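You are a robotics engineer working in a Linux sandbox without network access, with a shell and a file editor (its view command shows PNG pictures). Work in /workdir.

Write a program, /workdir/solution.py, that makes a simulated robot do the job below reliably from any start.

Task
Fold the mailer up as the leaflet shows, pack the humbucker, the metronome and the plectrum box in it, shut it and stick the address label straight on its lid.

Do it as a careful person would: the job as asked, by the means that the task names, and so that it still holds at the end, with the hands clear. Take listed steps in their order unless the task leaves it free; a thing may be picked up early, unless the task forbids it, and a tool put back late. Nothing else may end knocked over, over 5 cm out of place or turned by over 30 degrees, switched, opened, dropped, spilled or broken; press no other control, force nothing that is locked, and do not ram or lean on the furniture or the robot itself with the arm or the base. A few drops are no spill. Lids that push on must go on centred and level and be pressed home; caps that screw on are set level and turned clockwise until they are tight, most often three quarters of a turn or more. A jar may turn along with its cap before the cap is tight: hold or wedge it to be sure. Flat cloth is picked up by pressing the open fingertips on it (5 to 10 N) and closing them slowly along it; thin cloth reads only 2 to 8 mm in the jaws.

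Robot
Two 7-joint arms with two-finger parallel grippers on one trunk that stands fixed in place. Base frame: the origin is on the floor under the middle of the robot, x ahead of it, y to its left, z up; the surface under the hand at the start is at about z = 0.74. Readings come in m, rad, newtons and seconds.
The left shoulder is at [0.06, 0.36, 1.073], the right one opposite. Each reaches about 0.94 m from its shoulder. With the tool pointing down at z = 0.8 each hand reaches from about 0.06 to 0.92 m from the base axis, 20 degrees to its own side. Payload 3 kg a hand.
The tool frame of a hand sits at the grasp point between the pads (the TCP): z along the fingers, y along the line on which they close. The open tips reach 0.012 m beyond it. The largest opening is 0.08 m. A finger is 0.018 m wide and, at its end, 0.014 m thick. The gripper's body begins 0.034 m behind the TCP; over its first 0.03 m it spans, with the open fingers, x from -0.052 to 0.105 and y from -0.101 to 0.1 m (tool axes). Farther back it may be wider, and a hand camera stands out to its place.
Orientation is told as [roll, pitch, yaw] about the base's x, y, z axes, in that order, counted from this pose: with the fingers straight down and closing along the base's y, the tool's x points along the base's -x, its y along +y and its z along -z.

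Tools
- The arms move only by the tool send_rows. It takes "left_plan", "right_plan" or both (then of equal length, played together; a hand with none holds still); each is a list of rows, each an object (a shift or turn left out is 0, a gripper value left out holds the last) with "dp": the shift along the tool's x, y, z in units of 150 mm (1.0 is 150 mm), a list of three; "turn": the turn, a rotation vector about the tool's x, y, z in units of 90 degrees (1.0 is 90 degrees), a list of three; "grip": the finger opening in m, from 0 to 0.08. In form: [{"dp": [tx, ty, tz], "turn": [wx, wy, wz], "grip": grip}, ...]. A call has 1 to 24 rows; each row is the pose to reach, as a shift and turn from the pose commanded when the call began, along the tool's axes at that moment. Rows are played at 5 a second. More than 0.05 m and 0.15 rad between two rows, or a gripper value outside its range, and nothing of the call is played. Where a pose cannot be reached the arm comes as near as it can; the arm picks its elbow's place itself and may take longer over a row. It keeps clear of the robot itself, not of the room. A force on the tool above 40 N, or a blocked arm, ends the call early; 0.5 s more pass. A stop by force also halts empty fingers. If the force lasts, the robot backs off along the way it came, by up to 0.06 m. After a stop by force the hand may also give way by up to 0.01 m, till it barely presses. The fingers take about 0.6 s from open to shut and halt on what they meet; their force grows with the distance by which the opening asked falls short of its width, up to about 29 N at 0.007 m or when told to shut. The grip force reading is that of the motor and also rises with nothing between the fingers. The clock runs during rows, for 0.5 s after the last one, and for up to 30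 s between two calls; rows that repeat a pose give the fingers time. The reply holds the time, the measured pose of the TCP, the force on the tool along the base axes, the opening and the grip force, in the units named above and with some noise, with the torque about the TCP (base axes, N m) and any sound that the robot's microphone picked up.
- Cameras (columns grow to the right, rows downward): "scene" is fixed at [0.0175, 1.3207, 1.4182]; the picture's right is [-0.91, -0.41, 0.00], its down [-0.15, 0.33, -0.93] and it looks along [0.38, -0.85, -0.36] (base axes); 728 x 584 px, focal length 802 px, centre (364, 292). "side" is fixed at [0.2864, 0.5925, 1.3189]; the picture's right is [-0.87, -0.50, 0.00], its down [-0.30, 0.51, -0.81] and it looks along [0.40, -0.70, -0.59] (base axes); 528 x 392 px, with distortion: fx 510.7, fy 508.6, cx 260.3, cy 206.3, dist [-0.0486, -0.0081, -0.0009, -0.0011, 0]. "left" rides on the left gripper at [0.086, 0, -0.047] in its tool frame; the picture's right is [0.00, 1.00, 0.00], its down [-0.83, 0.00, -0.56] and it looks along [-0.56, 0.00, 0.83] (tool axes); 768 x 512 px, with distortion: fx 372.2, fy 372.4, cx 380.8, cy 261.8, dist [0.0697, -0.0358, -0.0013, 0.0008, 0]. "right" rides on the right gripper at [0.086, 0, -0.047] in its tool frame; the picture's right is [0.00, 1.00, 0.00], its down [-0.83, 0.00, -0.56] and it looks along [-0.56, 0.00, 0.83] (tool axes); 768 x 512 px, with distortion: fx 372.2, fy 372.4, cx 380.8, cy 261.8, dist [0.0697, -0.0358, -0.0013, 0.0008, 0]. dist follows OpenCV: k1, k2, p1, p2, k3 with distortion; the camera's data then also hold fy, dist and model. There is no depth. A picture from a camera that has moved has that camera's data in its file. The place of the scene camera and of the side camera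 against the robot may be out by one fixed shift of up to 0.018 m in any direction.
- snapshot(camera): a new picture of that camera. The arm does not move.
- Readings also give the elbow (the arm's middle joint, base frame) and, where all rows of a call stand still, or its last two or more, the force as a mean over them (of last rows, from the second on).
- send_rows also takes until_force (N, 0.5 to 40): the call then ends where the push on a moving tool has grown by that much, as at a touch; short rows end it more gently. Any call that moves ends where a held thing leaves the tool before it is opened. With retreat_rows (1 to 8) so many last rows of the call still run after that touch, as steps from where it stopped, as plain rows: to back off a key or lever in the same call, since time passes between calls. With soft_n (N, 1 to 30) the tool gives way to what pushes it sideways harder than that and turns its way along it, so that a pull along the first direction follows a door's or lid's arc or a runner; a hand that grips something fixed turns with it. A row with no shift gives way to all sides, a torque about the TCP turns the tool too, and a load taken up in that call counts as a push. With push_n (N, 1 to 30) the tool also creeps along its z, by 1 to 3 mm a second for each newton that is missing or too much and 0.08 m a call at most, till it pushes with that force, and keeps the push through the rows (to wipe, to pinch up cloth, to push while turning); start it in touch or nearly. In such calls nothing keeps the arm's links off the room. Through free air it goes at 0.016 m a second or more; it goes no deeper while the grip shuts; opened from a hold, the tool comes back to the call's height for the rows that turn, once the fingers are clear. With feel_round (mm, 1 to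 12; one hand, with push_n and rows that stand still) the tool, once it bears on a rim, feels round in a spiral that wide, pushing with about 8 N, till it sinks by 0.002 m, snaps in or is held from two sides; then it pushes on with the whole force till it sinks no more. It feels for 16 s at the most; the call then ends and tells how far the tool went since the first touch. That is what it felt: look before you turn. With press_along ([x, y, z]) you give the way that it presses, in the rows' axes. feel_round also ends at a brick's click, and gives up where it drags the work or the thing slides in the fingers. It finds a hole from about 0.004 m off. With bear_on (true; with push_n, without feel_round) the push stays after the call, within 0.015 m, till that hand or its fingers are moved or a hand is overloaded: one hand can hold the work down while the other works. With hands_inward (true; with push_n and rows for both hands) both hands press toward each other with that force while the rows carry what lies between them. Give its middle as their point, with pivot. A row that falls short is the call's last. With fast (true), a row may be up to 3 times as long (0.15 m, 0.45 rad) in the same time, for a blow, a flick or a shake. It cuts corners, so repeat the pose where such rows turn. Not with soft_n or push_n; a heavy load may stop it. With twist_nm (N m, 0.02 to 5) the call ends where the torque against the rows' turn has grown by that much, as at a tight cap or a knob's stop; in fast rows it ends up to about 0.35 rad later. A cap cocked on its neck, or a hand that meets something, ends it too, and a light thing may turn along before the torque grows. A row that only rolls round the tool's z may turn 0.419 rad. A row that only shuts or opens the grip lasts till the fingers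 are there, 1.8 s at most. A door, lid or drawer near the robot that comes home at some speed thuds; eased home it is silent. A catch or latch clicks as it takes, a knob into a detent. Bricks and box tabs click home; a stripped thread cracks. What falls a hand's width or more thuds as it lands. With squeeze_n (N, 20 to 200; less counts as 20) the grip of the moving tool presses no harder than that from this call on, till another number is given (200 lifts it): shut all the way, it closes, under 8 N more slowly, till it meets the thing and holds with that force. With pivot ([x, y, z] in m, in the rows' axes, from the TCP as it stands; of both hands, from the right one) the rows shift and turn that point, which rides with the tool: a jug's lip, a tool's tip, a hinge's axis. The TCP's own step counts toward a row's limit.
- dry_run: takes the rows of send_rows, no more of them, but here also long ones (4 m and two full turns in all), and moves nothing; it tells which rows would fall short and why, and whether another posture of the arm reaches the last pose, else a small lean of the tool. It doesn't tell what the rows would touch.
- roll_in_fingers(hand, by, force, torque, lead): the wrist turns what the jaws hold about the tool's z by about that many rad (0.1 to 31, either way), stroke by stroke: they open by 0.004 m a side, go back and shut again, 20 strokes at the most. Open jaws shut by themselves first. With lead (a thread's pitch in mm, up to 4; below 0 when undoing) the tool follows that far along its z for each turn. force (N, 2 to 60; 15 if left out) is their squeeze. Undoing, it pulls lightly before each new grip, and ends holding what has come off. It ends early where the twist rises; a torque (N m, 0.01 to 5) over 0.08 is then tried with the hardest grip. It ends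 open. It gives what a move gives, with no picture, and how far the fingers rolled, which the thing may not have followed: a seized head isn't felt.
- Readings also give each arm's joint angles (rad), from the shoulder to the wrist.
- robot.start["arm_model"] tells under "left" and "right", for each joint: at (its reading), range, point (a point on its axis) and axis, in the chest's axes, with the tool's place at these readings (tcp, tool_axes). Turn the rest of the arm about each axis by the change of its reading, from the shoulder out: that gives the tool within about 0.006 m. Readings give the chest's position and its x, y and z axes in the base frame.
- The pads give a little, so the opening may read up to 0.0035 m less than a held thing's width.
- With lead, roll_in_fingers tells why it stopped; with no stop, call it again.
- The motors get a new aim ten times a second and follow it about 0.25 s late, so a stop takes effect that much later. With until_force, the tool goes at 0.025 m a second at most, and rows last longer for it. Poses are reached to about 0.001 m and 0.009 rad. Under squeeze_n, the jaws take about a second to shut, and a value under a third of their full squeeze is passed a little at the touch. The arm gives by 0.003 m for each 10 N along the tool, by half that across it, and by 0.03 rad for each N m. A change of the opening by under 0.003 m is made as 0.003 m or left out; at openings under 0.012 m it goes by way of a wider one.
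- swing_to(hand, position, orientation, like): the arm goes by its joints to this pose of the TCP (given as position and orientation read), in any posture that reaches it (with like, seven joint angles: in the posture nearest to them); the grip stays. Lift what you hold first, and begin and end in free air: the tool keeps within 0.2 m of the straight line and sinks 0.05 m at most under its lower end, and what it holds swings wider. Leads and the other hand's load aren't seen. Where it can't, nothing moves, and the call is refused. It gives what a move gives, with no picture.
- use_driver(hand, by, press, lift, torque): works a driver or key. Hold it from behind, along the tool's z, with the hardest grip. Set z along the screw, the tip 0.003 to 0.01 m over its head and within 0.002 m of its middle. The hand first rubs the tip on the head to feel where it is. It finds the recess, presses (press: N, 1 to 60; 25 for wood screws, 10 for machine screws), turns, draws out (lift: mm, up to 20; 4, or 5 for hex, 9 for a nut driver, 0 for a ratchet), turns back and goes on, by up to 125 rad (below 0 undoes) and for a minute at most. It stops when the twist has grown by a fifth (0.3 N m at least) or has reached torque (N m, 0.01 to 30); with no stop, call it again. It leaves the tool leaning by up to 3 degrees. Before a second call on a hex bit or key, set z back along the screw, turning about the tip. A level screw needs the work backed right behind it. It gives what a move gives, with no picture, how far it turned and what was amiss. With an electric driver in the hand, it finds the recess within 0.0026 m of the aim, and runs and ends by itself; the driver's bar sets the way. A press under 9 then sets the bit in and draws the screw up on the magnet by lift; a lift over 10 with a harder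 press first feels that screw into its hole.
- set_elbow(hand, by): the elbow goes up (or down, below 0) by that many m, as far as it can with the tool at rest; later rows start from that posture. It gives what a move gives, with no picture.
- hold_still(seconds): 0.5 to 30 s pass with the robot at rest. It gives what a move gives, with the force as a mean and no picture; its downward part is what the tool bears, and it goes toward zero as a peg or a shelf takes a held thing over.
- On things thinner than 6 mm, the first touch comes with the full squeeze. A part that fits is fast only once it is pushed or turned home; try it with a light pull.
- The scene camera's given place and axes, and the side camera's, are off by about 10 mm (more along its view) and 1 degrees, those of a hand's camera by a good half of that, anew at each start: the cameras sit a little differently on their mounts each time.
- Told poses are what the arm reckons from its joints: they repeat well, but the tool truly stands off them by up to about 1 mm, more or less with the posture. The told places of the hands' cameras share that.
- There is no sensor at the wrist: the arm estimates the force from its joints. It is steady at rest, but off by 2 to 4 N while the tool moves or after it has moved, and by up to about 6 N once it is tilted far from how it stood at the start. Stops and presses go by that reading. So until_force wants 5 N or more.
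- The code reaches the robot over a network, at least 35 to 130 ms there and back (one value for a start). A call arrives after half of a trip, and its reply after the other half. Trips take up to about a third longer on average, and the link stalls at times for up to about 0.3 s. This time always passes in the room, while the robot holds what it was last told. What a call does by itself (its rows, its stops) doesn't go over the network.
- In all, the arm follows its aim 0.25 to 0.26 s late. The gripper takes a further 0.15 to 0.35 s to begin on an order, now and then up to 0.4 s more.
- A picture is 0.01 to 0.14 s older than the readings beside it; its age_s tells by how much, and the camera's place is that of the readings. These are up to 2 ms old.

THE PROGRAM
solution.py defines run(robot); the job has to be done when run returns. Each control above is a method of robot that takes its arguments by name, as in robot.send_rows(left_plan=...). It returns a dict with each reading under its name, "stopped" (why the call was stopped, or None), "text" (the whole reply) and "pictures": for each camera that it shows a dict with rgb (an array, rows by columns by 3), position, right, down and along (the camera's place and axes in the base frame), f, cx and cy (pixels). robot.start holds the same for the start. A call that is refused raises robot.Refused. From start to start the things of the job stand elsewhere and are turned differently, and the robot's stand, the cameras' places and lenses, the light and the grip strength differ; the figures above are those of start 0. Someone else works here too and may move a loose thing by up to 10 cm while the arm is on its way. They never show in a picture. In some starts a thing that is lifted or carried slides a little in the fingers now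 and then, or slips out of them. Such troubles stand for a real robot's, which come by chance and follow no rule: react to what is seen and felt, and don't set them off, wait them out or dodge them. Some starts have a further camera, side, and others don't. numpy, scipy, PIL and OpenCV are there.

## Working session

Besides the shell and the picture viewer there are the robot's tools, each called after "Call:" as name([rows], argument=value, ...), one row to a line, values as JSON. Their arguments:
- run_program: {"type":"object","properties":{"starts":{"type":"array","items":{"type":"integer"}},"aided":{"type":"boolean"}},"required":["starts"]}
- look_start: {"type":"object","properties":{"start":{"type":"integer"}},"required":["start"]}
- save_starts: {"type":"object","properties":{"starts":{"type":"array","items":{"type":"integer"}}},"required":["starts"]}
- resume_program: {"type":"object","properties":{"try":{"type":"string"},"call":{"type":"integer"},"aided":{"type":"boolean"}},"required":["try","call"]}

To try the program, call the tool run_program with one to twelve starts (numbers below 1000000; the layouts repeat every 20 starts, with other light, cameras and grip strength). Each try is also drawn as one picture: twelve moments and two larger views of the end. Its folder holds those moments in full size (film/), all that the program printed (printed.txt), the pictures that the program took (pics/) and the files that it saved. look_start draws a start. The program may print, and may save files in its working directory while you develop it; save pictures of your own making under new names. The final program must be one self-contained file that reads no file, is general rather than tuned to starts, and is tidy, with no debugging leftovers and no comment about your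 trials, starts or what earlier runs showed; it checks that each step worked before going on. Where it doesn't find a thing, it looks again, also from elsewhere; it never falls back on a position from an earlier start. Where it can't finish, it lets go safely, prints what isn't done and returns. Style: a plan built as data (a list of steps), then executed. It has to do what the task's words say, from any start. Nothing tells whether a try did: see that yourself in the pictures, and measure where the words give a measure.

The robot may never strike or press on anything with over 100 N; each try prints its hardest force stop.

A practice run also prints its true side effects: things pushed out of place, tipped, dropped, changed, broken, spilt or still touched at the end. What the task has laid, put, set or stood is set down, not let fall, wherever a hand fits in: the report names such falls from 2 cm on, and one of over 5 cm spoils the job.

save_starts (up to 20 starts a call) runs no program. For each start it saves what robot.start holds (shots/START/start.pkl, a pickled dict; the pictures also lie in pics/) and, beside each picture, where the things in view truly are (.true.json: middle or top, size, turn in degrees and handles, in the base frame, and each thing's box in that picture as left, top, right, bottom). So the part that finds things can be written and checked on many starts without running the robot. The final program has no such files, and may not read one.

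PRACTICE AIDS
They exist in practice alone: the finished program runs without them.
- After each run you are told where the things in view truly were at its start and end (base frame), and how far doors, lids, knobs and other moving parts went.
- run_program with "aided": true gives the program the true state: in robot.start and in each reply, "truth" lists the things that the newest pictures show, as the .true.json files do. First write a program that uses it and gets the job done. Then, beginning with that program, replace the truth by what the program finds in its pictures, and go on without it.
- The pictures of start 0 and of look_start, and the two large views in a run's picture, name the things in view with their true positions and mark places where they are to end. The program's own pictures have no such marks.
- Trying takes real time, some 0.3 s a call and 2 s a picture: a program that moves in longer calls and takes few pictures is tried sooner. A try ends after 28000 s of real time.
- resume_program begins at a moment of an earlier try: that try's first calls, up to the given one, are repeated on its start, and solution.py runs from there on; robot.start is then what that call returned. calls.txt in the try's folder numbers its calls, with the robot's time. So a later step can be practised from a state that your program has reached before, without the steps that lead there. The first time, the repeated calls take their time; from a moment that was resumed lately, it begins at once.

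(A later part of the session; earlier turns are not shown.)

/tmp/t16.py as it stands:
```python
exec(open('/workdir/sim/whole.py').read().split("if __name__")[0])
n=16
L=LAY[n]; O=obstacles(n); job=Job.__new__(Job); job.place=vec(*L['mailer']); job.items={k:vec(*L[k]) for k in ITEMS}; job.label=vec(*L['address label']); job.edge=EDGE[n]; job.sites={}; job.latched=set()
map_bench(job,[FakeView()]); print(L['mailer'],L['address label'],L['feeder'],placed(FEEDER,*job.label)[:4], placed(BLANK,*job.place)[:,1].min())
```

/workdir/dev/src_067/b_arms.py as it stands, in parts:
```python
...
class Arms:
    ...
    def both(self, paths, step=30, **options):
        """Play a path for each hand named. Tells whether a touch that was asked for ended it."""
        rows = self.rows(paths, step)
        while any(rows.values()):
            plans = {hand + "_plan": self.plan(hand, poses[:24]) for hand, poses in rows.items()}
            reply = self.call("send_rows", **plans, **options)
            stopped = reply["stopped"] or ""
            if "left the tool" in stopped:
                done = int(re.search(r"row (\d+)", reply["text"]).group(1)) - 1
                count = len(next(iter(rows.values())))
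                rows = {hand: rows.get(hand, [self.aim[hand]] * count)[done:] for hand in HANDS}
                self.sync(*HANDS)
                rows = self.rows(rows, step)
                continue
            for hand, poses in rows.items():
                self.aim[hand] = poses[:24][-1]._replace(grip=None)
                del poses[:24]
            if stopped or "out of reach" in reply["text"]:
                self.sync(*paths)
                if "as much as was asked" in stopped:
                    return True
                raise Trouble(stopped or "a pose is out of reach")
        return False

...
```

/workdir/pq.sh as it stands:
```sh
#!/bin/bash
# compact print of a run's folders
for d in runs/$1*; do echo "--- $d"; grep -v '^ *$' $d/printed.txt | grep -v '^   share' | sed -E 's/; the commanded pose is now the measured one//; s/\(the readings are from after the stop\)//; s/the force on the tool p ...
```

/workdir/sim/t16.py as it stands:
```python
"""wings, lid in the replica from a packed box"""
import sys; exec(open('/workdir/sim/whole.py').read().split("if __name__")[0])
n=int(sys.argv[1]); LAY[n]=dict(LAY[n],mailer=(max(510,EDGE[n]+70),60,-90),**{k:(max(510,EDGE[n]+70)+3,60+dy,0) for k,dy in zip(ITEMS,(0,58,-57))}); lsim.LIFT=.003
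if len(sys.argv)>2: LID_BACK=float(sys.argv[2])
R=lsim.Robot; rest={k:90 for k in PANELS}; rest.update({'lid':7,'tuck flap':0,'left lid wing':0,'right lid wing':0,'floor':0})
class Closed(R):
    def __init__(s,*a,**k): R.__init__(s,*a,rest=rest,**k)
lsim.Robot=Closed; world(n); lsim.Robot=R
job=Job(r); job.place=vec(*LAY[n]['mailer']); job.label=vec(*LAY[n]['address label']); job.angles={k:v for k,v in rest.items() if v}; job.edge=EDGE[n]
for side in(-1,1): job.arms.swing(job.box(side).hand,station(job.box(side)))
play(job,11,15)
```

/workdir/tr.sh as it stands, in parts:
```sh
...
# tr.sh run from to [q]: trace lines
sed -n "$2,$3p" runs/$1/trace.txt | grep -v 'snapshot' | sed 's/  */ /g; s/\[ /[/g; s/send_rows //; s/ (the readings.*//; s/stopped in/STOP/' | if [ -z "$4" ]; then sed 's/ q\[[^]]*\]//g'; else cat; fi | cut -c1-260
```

```bash
cd /workdir; for d in runs/066* runs/067*; do echo "--- $d"; grep -n "lock_end" $d/trace.txt | grep -v "roll_side_wall\|square_up" | sed 's/  */ /g; s/\[ /[/g; s/send_rows //; s/ q\[[^]]*\]//g; s/ (the readings.*//' | awk '{ $2=""; print }' | cut -c1-200 | head -32; done | head -190
```

```text
--- runs/066_start16
--- runs/066_start5
--- runs/066_start7
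--- runs/066_start9
--- runs/067_start22
329:329  t=545.2 L p[492.2 89.1 763.8] F[0.5 1.3 17.5] w11.8 R p[460. -72.6 785. ] F[-3.2 -4.7 11.4] w3.0
330:330  t=546.4 L p[492.4 90.2 763.9] F[1.2 0.1 18.6] w8.9 R p[460. -72.2 784.9] F[-3.8 -2.9 11.8] w3.0
331:331  t=547.5 L p[492.5 89.8 763.7] F[1.1 4.8 20.2] w11.8 R p[460. -72.3 784.9] F[-3.8 -3. 12.3] w3.0
332:332  t=548.7 L p[492.7 90.3 763.7] F[0.8 1.2 19.1] w8.9 R p[460. -72.2 784.9] F[-4.4 -3.5 12.5] w3.0
333:333  t=550.4 L p[492.8 89.4 763.7] F[-0.2 6.6 21.7] w12.9 R p[460. -72.3 784.8] F[-2.8 -2.1 10.6] w3.0
334:334  t=551.5 L p[492.9 90.4 763.7] F[-1.9 3.4 22.8] w8.9 R p[460. -72.2 785. ] F[-2.3 -1.7 10.4] w3.0
335:335  t=552.6 L p[493. 90.1 763.5] F[-1.8 7.8 24.4] w11.8 R p[460. -72.3 785. ] F[-2.1 -2.1 10.5] w3.0
336:336  t=554.6 L p[489.9 140.9 864.9] F[1.3 -1.5 -0.4] w30.0 R p[460.8 -71.6 785. ] F[-0.1 0.2 8.2] w3.0
337:337  fold_end/lock_end/swing t=557.6 L p[509.5 194.9 981.7] F[0.4 0.1 -0.4] w30.0 R p[460.8 -71.6 785. ] F[-0.8 -1. 10.5] w3.0
338:338  fold_end/lock_end/swing/wait t=558.6 L p[509.5 194.9 981.6] F[0.4 0.1 -0.5] w30.0 R p[460.8 -71.6 785. ] F[-0.9 -0.9 11.3] w3.0
339:339  t=560.1 L p[510.3 194.9 981.7] F[0.4 -0.3 -0.9] w79.9 R p[460.8 -71.6 785. ] F[-0.6 -0.6 10.6] w3.0
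403:403  t=656.3 L p[492.1 87.4 763.7] F[-1.3 -1.5 15.3] w12.6 R p[460.8 -73.7 785.6] F[2.5 -1.3 10.2] w3.0
404:404  t=658.0 L p[492. 89.5 763.8] F[-2.7 -0.5 16.6] w8.9 R p[460.8 -73.5 785.7] F[2.5 -0.9 10.4] w2.6
405:405  t=659.1 L p[491.7 88.1 761.9] F[-1. -1.6 13.2] w11.8 R p[460.8 -73.5 785.6] F[2.1 -0.9 10.6] w2.6 heard: click
406:406  t=661.1 L p[490.3 139.1 866.1] F[1.6 -0.4 0.1] w30.0 R p[460.7 -73.4 785.6] F[1. -1.2 11. ] w3.0
407:407  fold_end/lock_end/swing t=664.0 L p[510.5 194.6 982. ] F[0.4 -0.3 -0.2] w30.0 R p[460.6 -73.3 785.6] F[1.2 -0.4 10. ] w3.0
408:408  fold_end/lock_end/swing/wait t=665.1 L p[510.5 194.4 981.8] F[0.6 -0.3 -0.2] w30.0 R p[460.6 -73.3 785.6] F[1. -0.1 10.3] w3.0
409:409  t=666.5 L p[509.7 195.3 982.1] F[0.2 0.1 1. ] w79.9 R p[460.6 -73.3 785.6] F[1.2 -0.6 10.4] w3.0
458:458  t=753.4 L p[459.4 186.8 784.8] F[-0.8 0.6 20.8] w3.0 R p[488.1 24.6 772.9] F[0. 6.9 -3.4] w14.8
459:459  t=755.3 L p[459.6 186.8 784.8] F[-0.3 0.8 20.7] w3.0 R p[490.5 24.6 765.7] F[-1.6 -6.1 13.6] w13.3
460:460  t=756.8 L p[460.3 187.6 784.7] F[-0.2 0.1 0.8] w3.0 R p[491.3 24.2 763.9] F[0.1 -0.7 1.9] w12.6 stopped in row 4 (right hand): the held thing left the tool; the commanded pose is now the meas
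461:461  t=758.0 L p[459.9 187.6 784.7] F[2.7 1.2 17.6] w3.0 R p[491.1 24.9 763.8] F[-1.3 -7.3 17.2] w12.9
462:462  t=759.2 L p[459.8 187.6 784.8] F[0.7 0.6 0.4] w3.0 R p[491.1 23. 764. ] F[0.5 1.1 0.3] w8.9 stopped in row 3 (right hand): the force on the tool passed its limit at 40 N
508:508  t=829.0 L p[460.4 186.9 785.4] F[-1.5 1.8 20.2] w3.0 R p[488.9 -24.9 865. ] F[1.7 0.3 -0.6] w30.3
509:509  fold_end/lock_end/swing t=831.7 L p[460.4 186.9 785.4] F[-2.1 1.3 22.1] w3.0 R p[509.2 -80.2 982. ] F[0.9 0.8 0. ] w30.3
510:510  fold_end/lock_end/swing/wait t=832.7 L p[460.4 186.9 785.4] F[-1.4 1.9 21.5] w3.0 R p[509.1 -80.1 981.8] F[1. 0.7 -0.1] w30.3
511:511  t=834.0 L p[460.4 186.9 785.4] F[-1.3 2. 21.4] w3.0 R p[510.3 -80. 982.6] F[0.7 0.8 -0.1] w79.5
--- runs/067_start27
--- runs/067_start29
302:302  t=543.6 L p[492.7 103.2 764.4] F[1.9 4. 15.2] w12.2 R p[460.5 -57.5 785. ] F[-3.2 -3. 9.4] w2.9
303:303  t=544.8 L p[492.6 103.9 764.4] F[2. 3.4 15.5] w9.0 R p[460.5 -57.4 785. ] F[-3.3 -3.1 9.6] w2.9
304:304  t=546.0 L p[492.6 103.7 764.1] F[0.9 4.6 15.4] w12.2 R p[460.5 -57.4 785. ] F[-3.8 -3.4 11.1] w2.9
305:305  t=547.3 L p[492.5 104. 764.3] F[-2.1 1.3 16.5] w9.3 R p[460.6 -57.4 785. ] F[-2.9 -2.3 9.7] w2.9
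306:306  t=548.5 L p[492.6 103.3 764.1] F[-0.6 5.6 18.1] w13.4 R p[460.6 -57.4 785. ] F[-2.8 -2.6 9.3] w2.9
307:307  t=549.8 L p[492.6 104. 764. ] F[-1.3 3.4 18.6] w9.2 R p[460.6 -57.3 785. ] F[-2.8 -2.1 9.3] w2.9
308:308  t=551.0 L p[492.7 104. 764. ] F[0. 5. 18.] w12.2 R p[460.6 -57.3 785. ] F[-3.4 -2.8 10.4] w2.9
309:309  t=553.1 L p[489.4 154.4 866. ] F[-0.9 0.7 -1.6] w30.2 R p[460.7 -56.9 785.2] F[-2.3 -1.9 9.3] w2.9
310:310  fold_end/lock_end/swing t=556.1 L p[510. 210. 982.2] F[1.1 1.2 -1.5] w30.2 R p[460.7 -56.8 785.2] F[-2.4 -1.2 9.1] w2.9
311:311  fold_end/lock_end/swing/wait t=557.3 L p[510. 210. 982.2] F[1. 1.3 -1.6] w30.2 R p[460.7 -56.8 785.2] F[-2.5 -1. 9.3] w2.9
312:312  t=558.7 L p[509.6 210. 982.4] F[0.9 1.4 -1.6] w80.0 R p[460.7 -56.8 785.2] F[-2.2 -1.1 9.1] w2.9
--- runs/067_start36
345:345  t=629.0 L p[492.1 108.7 763.6] F[-4.3 0.6 17. ] w11.8 R p[461.1 -52.1 785.9] F[-1.4 -1.4 9.2] w2.9
346:346  t=630.3 L p[492.1 109.7 763.6] F[-2.6 1. 16.4] w8.9 R p[461. -51.6 785.8] F[-1.3 -0.8 8.7] w2.9
347:347  t=631.6 L p[492.2 108.8 763.5] F[-5.3 2.2 20.8] w12.0 R p[461. -51.6 785.8] F[-0.5 1. 9.4] w2.9
348:348  t=633.0 L p[492.2 109.8 763.8] F[-2.3 -2.3 15.6] w8.9 R p[461. -51.6 785.8] F[-1.2 0.6 11.2] w2.9
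349:349  t=634.3 L p[492.4 107.5 763.4] F[-2.9 1.1 20.5] w13.7 R p[461. -51.6 785.7] F[-1. 0.4 10.9] w2.9
350:350  t=636.1 L p[492.2 109.1 763.3] F[-2. 1.4 18.9] w10.1 R p[461. -51.6 785.7] F[-0.9 0.1 10.6] w2.9
351:351  t=637.9 L p[492.3 108.9 763.5] F[-3.4 3.2 22.8] w12.0 R p[461. -51.6 785.8] F[-0.8 0.7 10.5] w2.9
352:352  t=640.1 L p[490.7 160.5 865.9] F[-0.6 -0.7 -0.6] w30.0 R p[461.5 -51.6 785.7] F[-1.5 -0.3 12.3] w2.9
353:353  fold_end/lock_end/swing t=643.2 L p[509.6 215. 981.7] F[-0.9 0.3 -0.5] w30.0 R p[461.4 -51.6 785.6] F[-1.7 0. 12.7] w2.9
354:354  fold_end/lock_end/swing/wait t=644.3 L p[509.4 215. 981.8] F[-1. 0.2 -0.5] w30.0 R p[461.4 -51.6 785.6] F[-0.7 -0.2 11.9] w2.9
355:355  t=645.7 L p[510.6 214.6 982.2] F[0.3 1.2 0. ] w80.0 R p[461.4 -51.6 785.6] F[-0.4 0.3 11.9] w2.9
--- runs/067_start43
--- runs/067_start50
277:277  t=464.9 L p[492.6 104.4 764. ] F[-0.4 2.5 16.6] w12.2 R p[460.3 -58.6 785.3] F[-4.7 -3.2 11. ] w2.9
278:278  t=466.1 L p[492.7 105. 764. ] F[-0.8 0.2 15. ] w9.1 R p[460.4 -58.5 785.3] F[-4.5 -3.7 11.6] w2.9
279:279  t=467.2 L p[492.6 104.4 763.9] F[-2.1 3.4 18. ] w12.3 R p[460.5 -58.5 785.3] F[-4. -2.9 10.4] w2.9
280:280  t=468.4 L p[492.7 104.7 764. ] F[0.9 0.7 16.6] w9.2 R p[460.5 -58.5 785.2] F[-4. -3.4 11.1] w2.9
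281:281  t=469.5 L p[492.8 104. 763.8] F[-1.5 5.5 21.3] w13.4 R p[460.6 -58.5 785.2] F[-3.7 -2.8 10.4] w2.9
282:282  t=470.7 L p[492.8 104.7 763.9] F[-3. 2.2 19.4] w9.2 R p[460.7 -58.5 785.2] F[-3.5 -3. 10.9] w2.9
283:283  t=471.8 L p[492.9 104.9 763.8] F[-2.5 5.3 23. ] w12.2 R p[460.7 -58.5 785.2] F[-3.1 -3.1 10.1] w2.9
284:284  t=473.8 L p[489.5 155.1 866.1] F[0. 0.2 -0.2] w30.2 R p[461.9 -57.6 785.1] F[0.8 -1.1 9.5] w2.9
285:285  fold_end/lock_end/swing t=476.8 L p[510. 210.1 981.9] F[-0.6 -2.1 0.5] w30.2 R p[461.9 -57.6 785.1] F[0.2 -0.7 11. ] w2.9
286:286  fold_end/lock_end/swing/wait t=477.8 L p[510.2 209.7 981.8] F[-0.8 -1.9 0.9] w30.2 R p[461.9 -57.6 785.1] F[0. -0.6 10.1] w2.9
287:287  t=479.4 L p[509.8 209.7 982. ] F[-0.7 -2. 0.7] w79.8 R p[462. -57.6 785.1] F[0.5 -0.4 10.1] w2.9
--- runs/067_start71
--- runs/067_start94
223:223  t=382.2 L p[502.4 103. 764. ] F[-3.2 3.5 18. ] w12.3 R p[470. -57.7 785.9] F[-0.4 -6.8 9.2] w2.8
224:224  t=383.9 L p[502.4 104.1 763.7] F[0. 2.5 19.6] w9.1 R p[470.1 -57.5 785.9] F[-0.6 -6. 10.1] w2.8
225:225  t=385.2 L p[502.3 103.8 763.5] F[-0.2 3.7 22.6] w12.3 R p[470.1 -57.5 785.8] F[1.4 -4.8 8.7] w2.8
226:226  t=386.4 L p[502.4 104.2 763.7] F[-4. 0.4 22.5] w9.1 R p[470.1 -57.5 785.8] F[1. -4.8 8.9] w2.8
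227:227  t=387.6 L p[502.6 103.1 763.7] F[-2.2 7.1 22.2] w13.3 R p[470.1 -57.5 785.8] F[1.3 -4.5 9.4] w2.8
228:228  t=388.8 L p[502.6 103.7 763.8] F[-2.7 1.7 20. ] w9.1 R p[470.1 -57.4 785.8] F[1.2 -4.5 8.7] w2.8
229:229  t=390.0 L p[502.9 104. 763.8] F[-3.4 6.4 23.5] w12.3 R p[470.1 -57.4 785.8] F[1.5 -5. 8.5] w2.8
230:230  t=392.0 L p[500. 154.6 865.3] F[0.4 -0.4 -2.6] w30.1 R p[470.2 -57.3 785.7] F[0.3 -5.6 9.9] w2.8
231:231  fold_end/lock_end/swing t=395.1 L p[519.8 209.6 981.4] F[-0.1 2. -1.1] w30.1 R p[470.4 -57.2 785.7] F[1.5 -4.4 8.5] w2.8
232:232  fold_end/lock_end/swing/wait t=396.2 L p[519.8 209.5 981.2] F[0. 2. -1.1] w30.1 R p[470.6 -57.3 785.8] F[1.6 -4.5 8.1] w2.8
233:233  t=397.5 L p[519.6 210.7 981.7] F[2. 0.8 0.1] w79.8 R p[470.6 -57.3 785.8] F[1.5 -4.5 8. ] w2.8
297:297  t=498.4 L p[500.7 103.9 763.6] F[-2.6 0.3 16. ] w12.9 R p[470.3 -57.8 784.1] F[3.9 -3.6 10.8] w2.8
298:298  t=499.6 L p[500.9 105.9 763.8] F[-3.2 3.6 16.7] w9.1 R p[470.3 -57.5 784.1] F[2.7 -3.9 9.7] w2.8
299:299  t=500.9 L p[500.8 104.8 762.3] F[1.9 0. 13.1] w12.3 R p[470.3 -57.5 784.1] F[3. -3.7 9.5] w2.8 heard: click
300:300  t=502.9 L p[499.6 155.7 866.9] F[0.4 -0.9 0.2] w30.1 R p[470.3 -57.5 784.1] F[2.6 -3.6 10.3] w2.8
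301:301  fold_end/lock_end/swing t=505.9 L p[520.1 210.4 982.3] F[1.4 -0.3 -0.6] w30.1 R p[470.3 -57.4 784.1] F[2.3 -3. 10.3] w2.8
302:302  fold_end/lock_end/swing/wait t=507.0 L p[520.1 210.3 982. ] F[1.3 -0.1 -0.6] w30.1 R p[470.2 -57.4 784.1] F[2.5 -3.1 10.1] w2.8
303:303  t=508.6 L p[520.2 210. 982.4] F[2.8 1. -0.3] w79.4 R p[470.2 -57.4 784.1] F[2.9 -3.3 9.7] w2.8
352:352  t=596.0 L p[469.6 186.9 784.7] F[-0.9 -0.3 17.9] w2.8 R p[498.4 23.8 773.6] F[0.7 8.1 -5.3] w15.0
353:353  t=598.0 L p[469.7 186.4 784.4] F[2.2 1.2 15.3] w2.8 R p[501.5 24. 765.4] F[-2.1 -4.3 12. ] w14.0
354:354  t=599.4 L p[469.7 186.4 784.4] F[2.9 1.1 15.2] w2.8 R p[501.6 24.1 764.3] F[-3.1 -8.6 17.2] w14.0
355:355  t=600.6 L p[469.7 186.4 784.4] F[2.6 1. 15.6] w2.8 R p[501.9 23.1 764. ] F[0.1 -6.5 15. ] w12.6
356:356  t=601.8 L p[469.7 186.4 784.4] F[3.1 1.3 14.9] w2.8 R p[502.1 23.8 764.3] F[-2.3 -9.6 19.2] w13.3
357:357  t=603.0 L p[469.6 186.5 784.3] F[1.9 1.8 16.3] w2.8 R p[502. 22.9 764.2] F[-1.4 -5.9 19.7] w11.5
358:358  t=604.8 L p[469.6 186.6 784.4] F[2.7 2. 15.1] w2.8 R p[502.4 24.7 764. ] F[-2.1 -8.2 22.4] w15.0
359:359  t=606.0 L p[469.6 186.9 784.4] F[2.5 1.7 14.9] w2.8 R p[502.1 22.1 764.2] F[-4.6 -11.2 21.9] w9.1
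360:360  t=607.2 L p[469.6 187. 784.4] F[1.5 2. 16.6] w2.8 R p[502.3 24.1 761.7] F[-0.6 -9.3 18.3] w12.6 heard: click
361:361  t=609.3 L p[469.4 187.1 783.4] F[3.2 -1.1 15. ] w2.8 R p[500. -25.1 866.4] F[0.4 -1.1 -0.3] w29.4
362:362  fold_end/lock_end/swing t=612.1 L p[469.3 187.2 783.4] F[3.3 -1.2 14.3] w2.8 R p[519.9 -80.5 982.2] F[2.5 -2. -0.6] w29.4
363:363  fold_end/lock_end/swing/wait t=613.2 L p[469.3 187.2 783.4] F[3. -0.5 14.9] w2.8 R p[519.7 -80.2 982.1] F[2.2 -2. -0.7] w29.4
364:364  t=614.5 L p[469.3 187.2 783.4] F[2.9 -0.9 14.3] w2.8 R p[519.9 -80.1 982.2] F[1.3 -0.8 1.5] w79.4
```

```bash
cd /workdir; for s in 066_start5 067_start22 067_start94; do ./pq.sh $s 200 | sed -n '/== 11/,/== 16/p'; done; grep -n "fold_wing" runs/067_start22/trace.txt | head -30 | sed 's/  */ /g; s/\[ /[/g; s/send_rows //; s/ q\[[^]]*\]//g; s/ (the readings.*//' | cut -c1-200
```

```text
== 11 fold the lid's left wing (call 435, t 728)
   mailer [531.   59.6 -88.6] err [0.  0.6 0.4] bw90/89 fw94/90 l4/6 low98/90 lwt99/88 liw91/91 row89/90 rwt100/92 riw92/87 llw94/88 | 
== 12 fold the lid's right wing (call 463, t 780)
   mailer [535.5  60.6 -88.2] err [ 0.5  0.6 -0.2] bw90/89 fw94/90 l3/4 low98/90 lwt99/88 liw91/91 row89/90 rwt100/92 riw92/87 llw94/88 rlw94/90 | 
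== 13 crease the tuck flap (call 491, t 834)
   mailer [536.3  60.3 -88.3] err [ 0.3  1.3 -0.3] bw89/89 fw94/90 l5/5 low98/90 lwt99/88 liw91/92 row89/90 rwt100/92 riw92/87 llw94/88 rlw95/90 tf24/25 | 
== 14 fold the tuck flap (call 517, t 879)
   mailer [536.7  60.2 -88. ] err [ 0.7  1.2 -0. ] bw89/89 fw93/90 l5/5 low98/90 lwt99/87 liw91/92 row89/90 rwt100/92 riw92/87 llw94/88 rlw95/90 tf50/48 | 
== 15 shut the lid (call 542, t 921)
   [563] shut_lid: stopped in row 1 (right hand): the held thing left the tool
   mailer [535.8  58.8 -88.4] err [-0.2  0.8 -0.4] bw92/91 fw93/89 l90/89 low98/90 lwt99/87 liw91/92 row89/90 rwt100/92 riw92/87 llw90/89 rlw90/90 tf90/90 | 
== 16 lay the label on the lid (call 581, t 986)
== 11 fold the lid's left wing (call 648, t 1021)
   mailer [522.2  61.  -90.2] err [ 0.2  2.  -0.2] l6/7 llw94/88 rwt90/81 riw90/98 bw90/89 fw93/90 | 
== 12 fold the lid's right wing (call 676, t 1072)
   mailer [535.   60.5 -90.5] err [-0.   1.5 -0.5] l6/7 rlw92/89 llw93/87 rwt90/81 riw90/98 bw90/89 fw93/90 | 
== 13 crease the tuck flap (call 704, t 1122)
   mailer [535.3  60.8 -90.5] err [ 0.3  1.8 -0.5] l7/7 tf26/25 rlw91/89 llw93/87 rwt90/81 riw90/98 bw90/89 fw93/90 | 
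== 14 fold the tuck flap (call 730, t 1169)
   mailer [535.6  59.4 -90.4] err [ 0.6  0.4 -0.4] l7/7 tf48/48 rlw91/89 llw93/87 rwt90/81 riw90/98 bw90/89 fw93/90 | 
== 15 shut the lid (call 755, t 1210)
   [774] shut_lid: stopped in row 1 (right hand): 44 N 
Trouble while trying to shut the lid: stopped in row 1 (right hand): 44 N 
   [817] shut_lid: stopped in row 1 (right hand): the held thing left the tool
   mailer [518.   59.5 -98.1] err [-1.   2.5 -0.1] l89/89 tf90/91 rlw90/89 llw90/88 rwt90/81 riw90/98 bw91/91 fw93/89 | 
== 16 lay the label on the lid (call 835, t 1341)
== 11 fold the lid's left wing (call 507, t 798)
   mailer [533.7  57.3 -89.7] err [0.7 0.3 0.3] l5/7 llw94/90 lwt90/84 bw90/89 fw93/90 | 
== 12 fold the lid's right wing (call 535, t 849)
   mailer [539.1  58.2 -89.8] err [0.1 0.2 0.2] l5/7 rlw92/86 llw94/90 lwt90/84 bw90/89 fw93/90 | 
== 13 crease the tuck flap (call 563, t 901)
   mailer [539.5  59.6 -89.7] err [0.5 1.6 0.3] l7/7 tf26/25 rlw92/86 llw94/90 bw90/89 fw93/90 | 
== 14 fold the tuck flap (call 589, t 948)
   mailer [539.3  59.7 -89.6] err [0.3 0.7 0.4] l6/7 tf50/48 rlw91/86 llw93/90 bw90/89 fw93/90 | 
== 15 shut the lid (call 614, t 988)
   [635] shut_lid: stopped in row 1 (right hand): the held thing left the tool
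   mailer [538.5  60.8 -90. ] err [0.5 1.8 0. ] l90/90 tf90/90 rlw90/89 llw90/90 bw91/91 fw94/89 | 
== 16 lay the label on the lid (call 653, t 1052)
649:649 fold_wing t=1024.7 L p[523.1 260.6 982.6] F[-0.2 0.1 1.4] w79.5 R p[450.6 -140.8 1051.4] F[0.5 1.2 0.6] w79.5 
650:650 swing_to fold_wing/swing t=1027.9 L p[523.2 260.9 982. ] F[1.5 0.9 1. ] w79.5 R p[552.9 22.2 991.6] F[-0.1 1.7 0.5] w79.5 
651:651 hold_still fold_wing/swing/wait t=1029.0 L p[523.2 260.9 982. ] F[1.5 1. 1. ] w79.5 R p[553. 22.2 991.6] F[-0.2 1.6 0.4] w79.5 
652:652 fold_wing/swing t=1030.2 L p[523.2 260.8 982. ] F[1.4 0.6 1.4] w79.5 R p[552.2 21.3 992.7] F[0.1 1.9 0.5] w49.6 
653:653 fold_wing t=1031.5 L p[523.2 261.1 982. ] F[1. 0.7 0.5] w79.5 R p[560.7 58.6 922.6] F[1.3 0.8 1.4] w49.6 
654:654 fold_wing/pinch/grip t=1032.7 L p[523.2 260.9 981.9] F[0.8 0.7 0.5] w79.5 R p[560.6 58.4 922.6] F[1.1 0.6 1.6] w2.6 
655:655 fold_wing t=1033.5 L p[523. 260.9 982. ] F[1.4 1. 0.4] w79.5 R p[567.9 58.3 923.1] F[-0.3 1.4 5.1] w2.6 
656:656 fold_wing t=1036.4 L p[522.9 260.8 982.1] F[1.3 0.1 0.1] w79.5 R p[583.8 58.4 922.9] F[-0.3 3.3 15.4] w2.6 
657:657 fold_wing t=1037.8 L p[522.9 260.9 982.2] F[1.2 0.1 0.2] w79.5 R p[584.7 58.4 922.6] F[0.1 3.2 20.6] w2.6 
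658:658 swing_to fold_wing/swing t=1040.9 L p[589. 260.2 916. ] F[-0.5 -0.2 -0.3] w79.5 R p[584.8 58.2 922.5] F[0.2 2.6 18.6] w2.6 
659:659 hold_still fold_wing/swing/wait t=1041.9 L p[588.8 260.2 916. ] F[-0.6 -0.5 -0.3] w79.5 R p[584.8 58.2 922.5] F[0.2 2.8 18.8] w2.6 
660:660 fold_wing/swing t=1043.2 L p[588.4 260.6 915.5] F[0.1 0. 0.8] w0.0 R p[584.8 58.2 922.5] F[0.1 2.9 18.6] w2.6 
661:661 fold_wing t=1048.2 L p[553.7 129.1 857.9] F[-1.9 6.3 1.2] w0.0 R p[585.5 58. 922. ] F[1.5 2.1 20.2] w2.6 
662:662 hold_still fold_wing/wait t=1054.7 L p[553.7 128.8 857.8] F[-1.8 5.2 1.1] w0.0 R p[585.5 57.6 921.9] F[1.4 1.1 20.2] w2.6 
663:663 fold_wing t=1057.1 L p[557.2 224.2 920.9] F[0.3 0.1 -0.2] w0.0 R p[585.4 57.7 921.8] F[1.3 0.7 19.8] w2.6 
664:664 swing_to fold_wing/swing t=1060.2 L p[522.6 260.8 982.2] F[1.4 0.2 -1.1] w0.0 R p[585.2 57.8 921.8] F[1. 1.3 19.5] w2.6 
665:665 hold_still fold_wing/swing/wait t=1061.3 L p[522.6 260.7 982. ] F[1.4 0.3 -1. ] w0.0 R p[585.2 57.8 921.8] F[1.1 1.3 19.5] w2.6 
666:666 fold_wing/swing t=1062.5 L p[523. 260.4 982.7] F[0.6 1.6 0.8] w79.9 R p[585.2 57.9 921.8] F[1.1 1.4 19.4] w2.6 
667:667 fold_wing t=1063.7 L p[523.4 260.4 982.4] F[0.4 1.4 1.3] w79.9 R p[583.9 58.5 928.1] F[-0.1 2. 1.1] w29.6 
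668:668 fold_wing t=1065.0 L p[523.7 260.3 982. ] F[0.8 1.3 1.1] w79.9 R p[567.6 21.6 992.9] F[0.4 0.5 1.3] w39.6 
669:669 swing_to fold_wing/swing t=1067.2 L p[523.7 260.5 981.9] F[0.3 0.7 0.8] w79.9 R p[523.1 -139.3 982.1] F[0.1 1.6 0.5] w39.6 
670:670 hold_still fold_wing/swing/wait t=1068.2 L p[523.7 260.7 982. ] F[0.3 0.8 0.8] w79.9 R p[523. -139.2 982.2] F[0.2 1.5 0.5] w39.6 
671:671 fold_wing/swing t=1069.5 L p[523.7 260.7 981.9] F[0.3 0.8 0.9] w79.9 R p[523. -139.2 982.2] F[0.3 1.8 0.8] w79.5 
677:677 fold_wing t=1074.8 L p[523.6 260.7 982. ] F[0.2 0.9 0.9] w79.9 R p[521.2 -138.6 982. ] F[0.2 1.5 0.9] w79.5 
678:678 swing_to fold_wing/swing t=1077.0 L p[554.9 100. 992. ] F[-0.4 2.5 0. ] w79.9 R p[521.3 -138.9 982.1] F[0.1 1.5 0.5] w79.5 
679:679 hold_still fold_wing/swing/wait t=1078.0 L p[554.7 99.9 992. ] F[-0.3 2.4 0.2] w79.9 R p[521.3 -138.8 982.2] F[0.1 1.5 0.6] w79.5 
680:680 fold_wing/swing t=1079.3 L p[554.7 99.9 993. ] F[-0.1 2.2 -0.2] w50.0 R p[521.3 -138.7 982.1] F[0.2 1.5 0.6] w79.5 
681:681 fold_wing t=1080.4 L p[561.6 63.3 922.7] F[-0.7 0.5 2. ] w50.0 R p[521.4 -139. 982.2] F[0.3 1.1 0.2] w79.5 
682:682 fold_wing/pinch/grip t=1081.8 L p[561.4 62.8 922.4] F[-0.7 0.6 2.1] w2.6 R p[521.5 -139. 982.1] F[0.3 1. 0. ] w79.5 
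683:683 fold_wing t=1082.5 L p[566.5 62.5 922.9] F[-1.6 1.9 3.8] w2.6 R p[521.3 -139. 982.2] F[0.5 1. 0. ] w79.5 
```

```bash
cd /workdir; time python3 sim/t16.py 2 2>&1 | cut -c1-400
```

```text
== 11 fold the lid's left wing
    True t=34 [509.5  59.8 -89.8] fw90 bw91 l7 lfe90 lbe90 low90 lwt90 liw90 llw91 rfe90 rbe90 row90 rwt90 riw90 | [512.2  59.7   0.4] [511.8 117.7   0.4] [512.6   2.7   0.3]
    !! watch right:body+tuck flap 13.2
== 12 fold the lid's right wing
    True t=62 [509.1  59.9 -89.9] fw90 bw91 l7 lfe90 lbe90 low90 lwt90 liw90 llw91 rfe90 rbe90 row90 rwt90 riw90 rlw91 | [511.6  59.9   0. ] [511.5 117.9   0.2] [511.6   2.8  -0.1]
    !! watch left:body+tuck flap 13.0
== 13 crease the tuck flap
    True t=93 [509.2  59.9 -89.9] fw90 bw91 l7 tf24 lfe90 lbe90 low90 lwt90 liw90 llw91 rfe90 rbe90 row90 rwt90 riw90 rlw91 | [511.8  59.9   0.1] [511.7 117.9   0.2] [511.8   2.9  -0.1]
== 14 fold the tuck flap
    True t=121 [509.3  59.9 -89.9] fw90 bw91 l7 tf46 lfe90 lbe90 low90 lwt90 liw90 llw91 rfe90 rbe90 row90 rwt90 riw90 rlw91 | [511.8  59.9   0.1] [511.7 117.9   0.2] [511.8   3.   -0. ]
== 15 shut the lid
    True t=162 [510.5  59.8 -89.3] fw86 bw91 l89 tf89 lfe90 lbe90 low90 lwt90 liw90 llw91 rfe90 rbe90 row90 rwt90 riw90 rlw91 | [513.   60.    0.7] [512.3 117.8   0.8] [513.6   3.1   0.5]
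real	0m44.365s
user	0m43.149s
sys	0m0.242s
```

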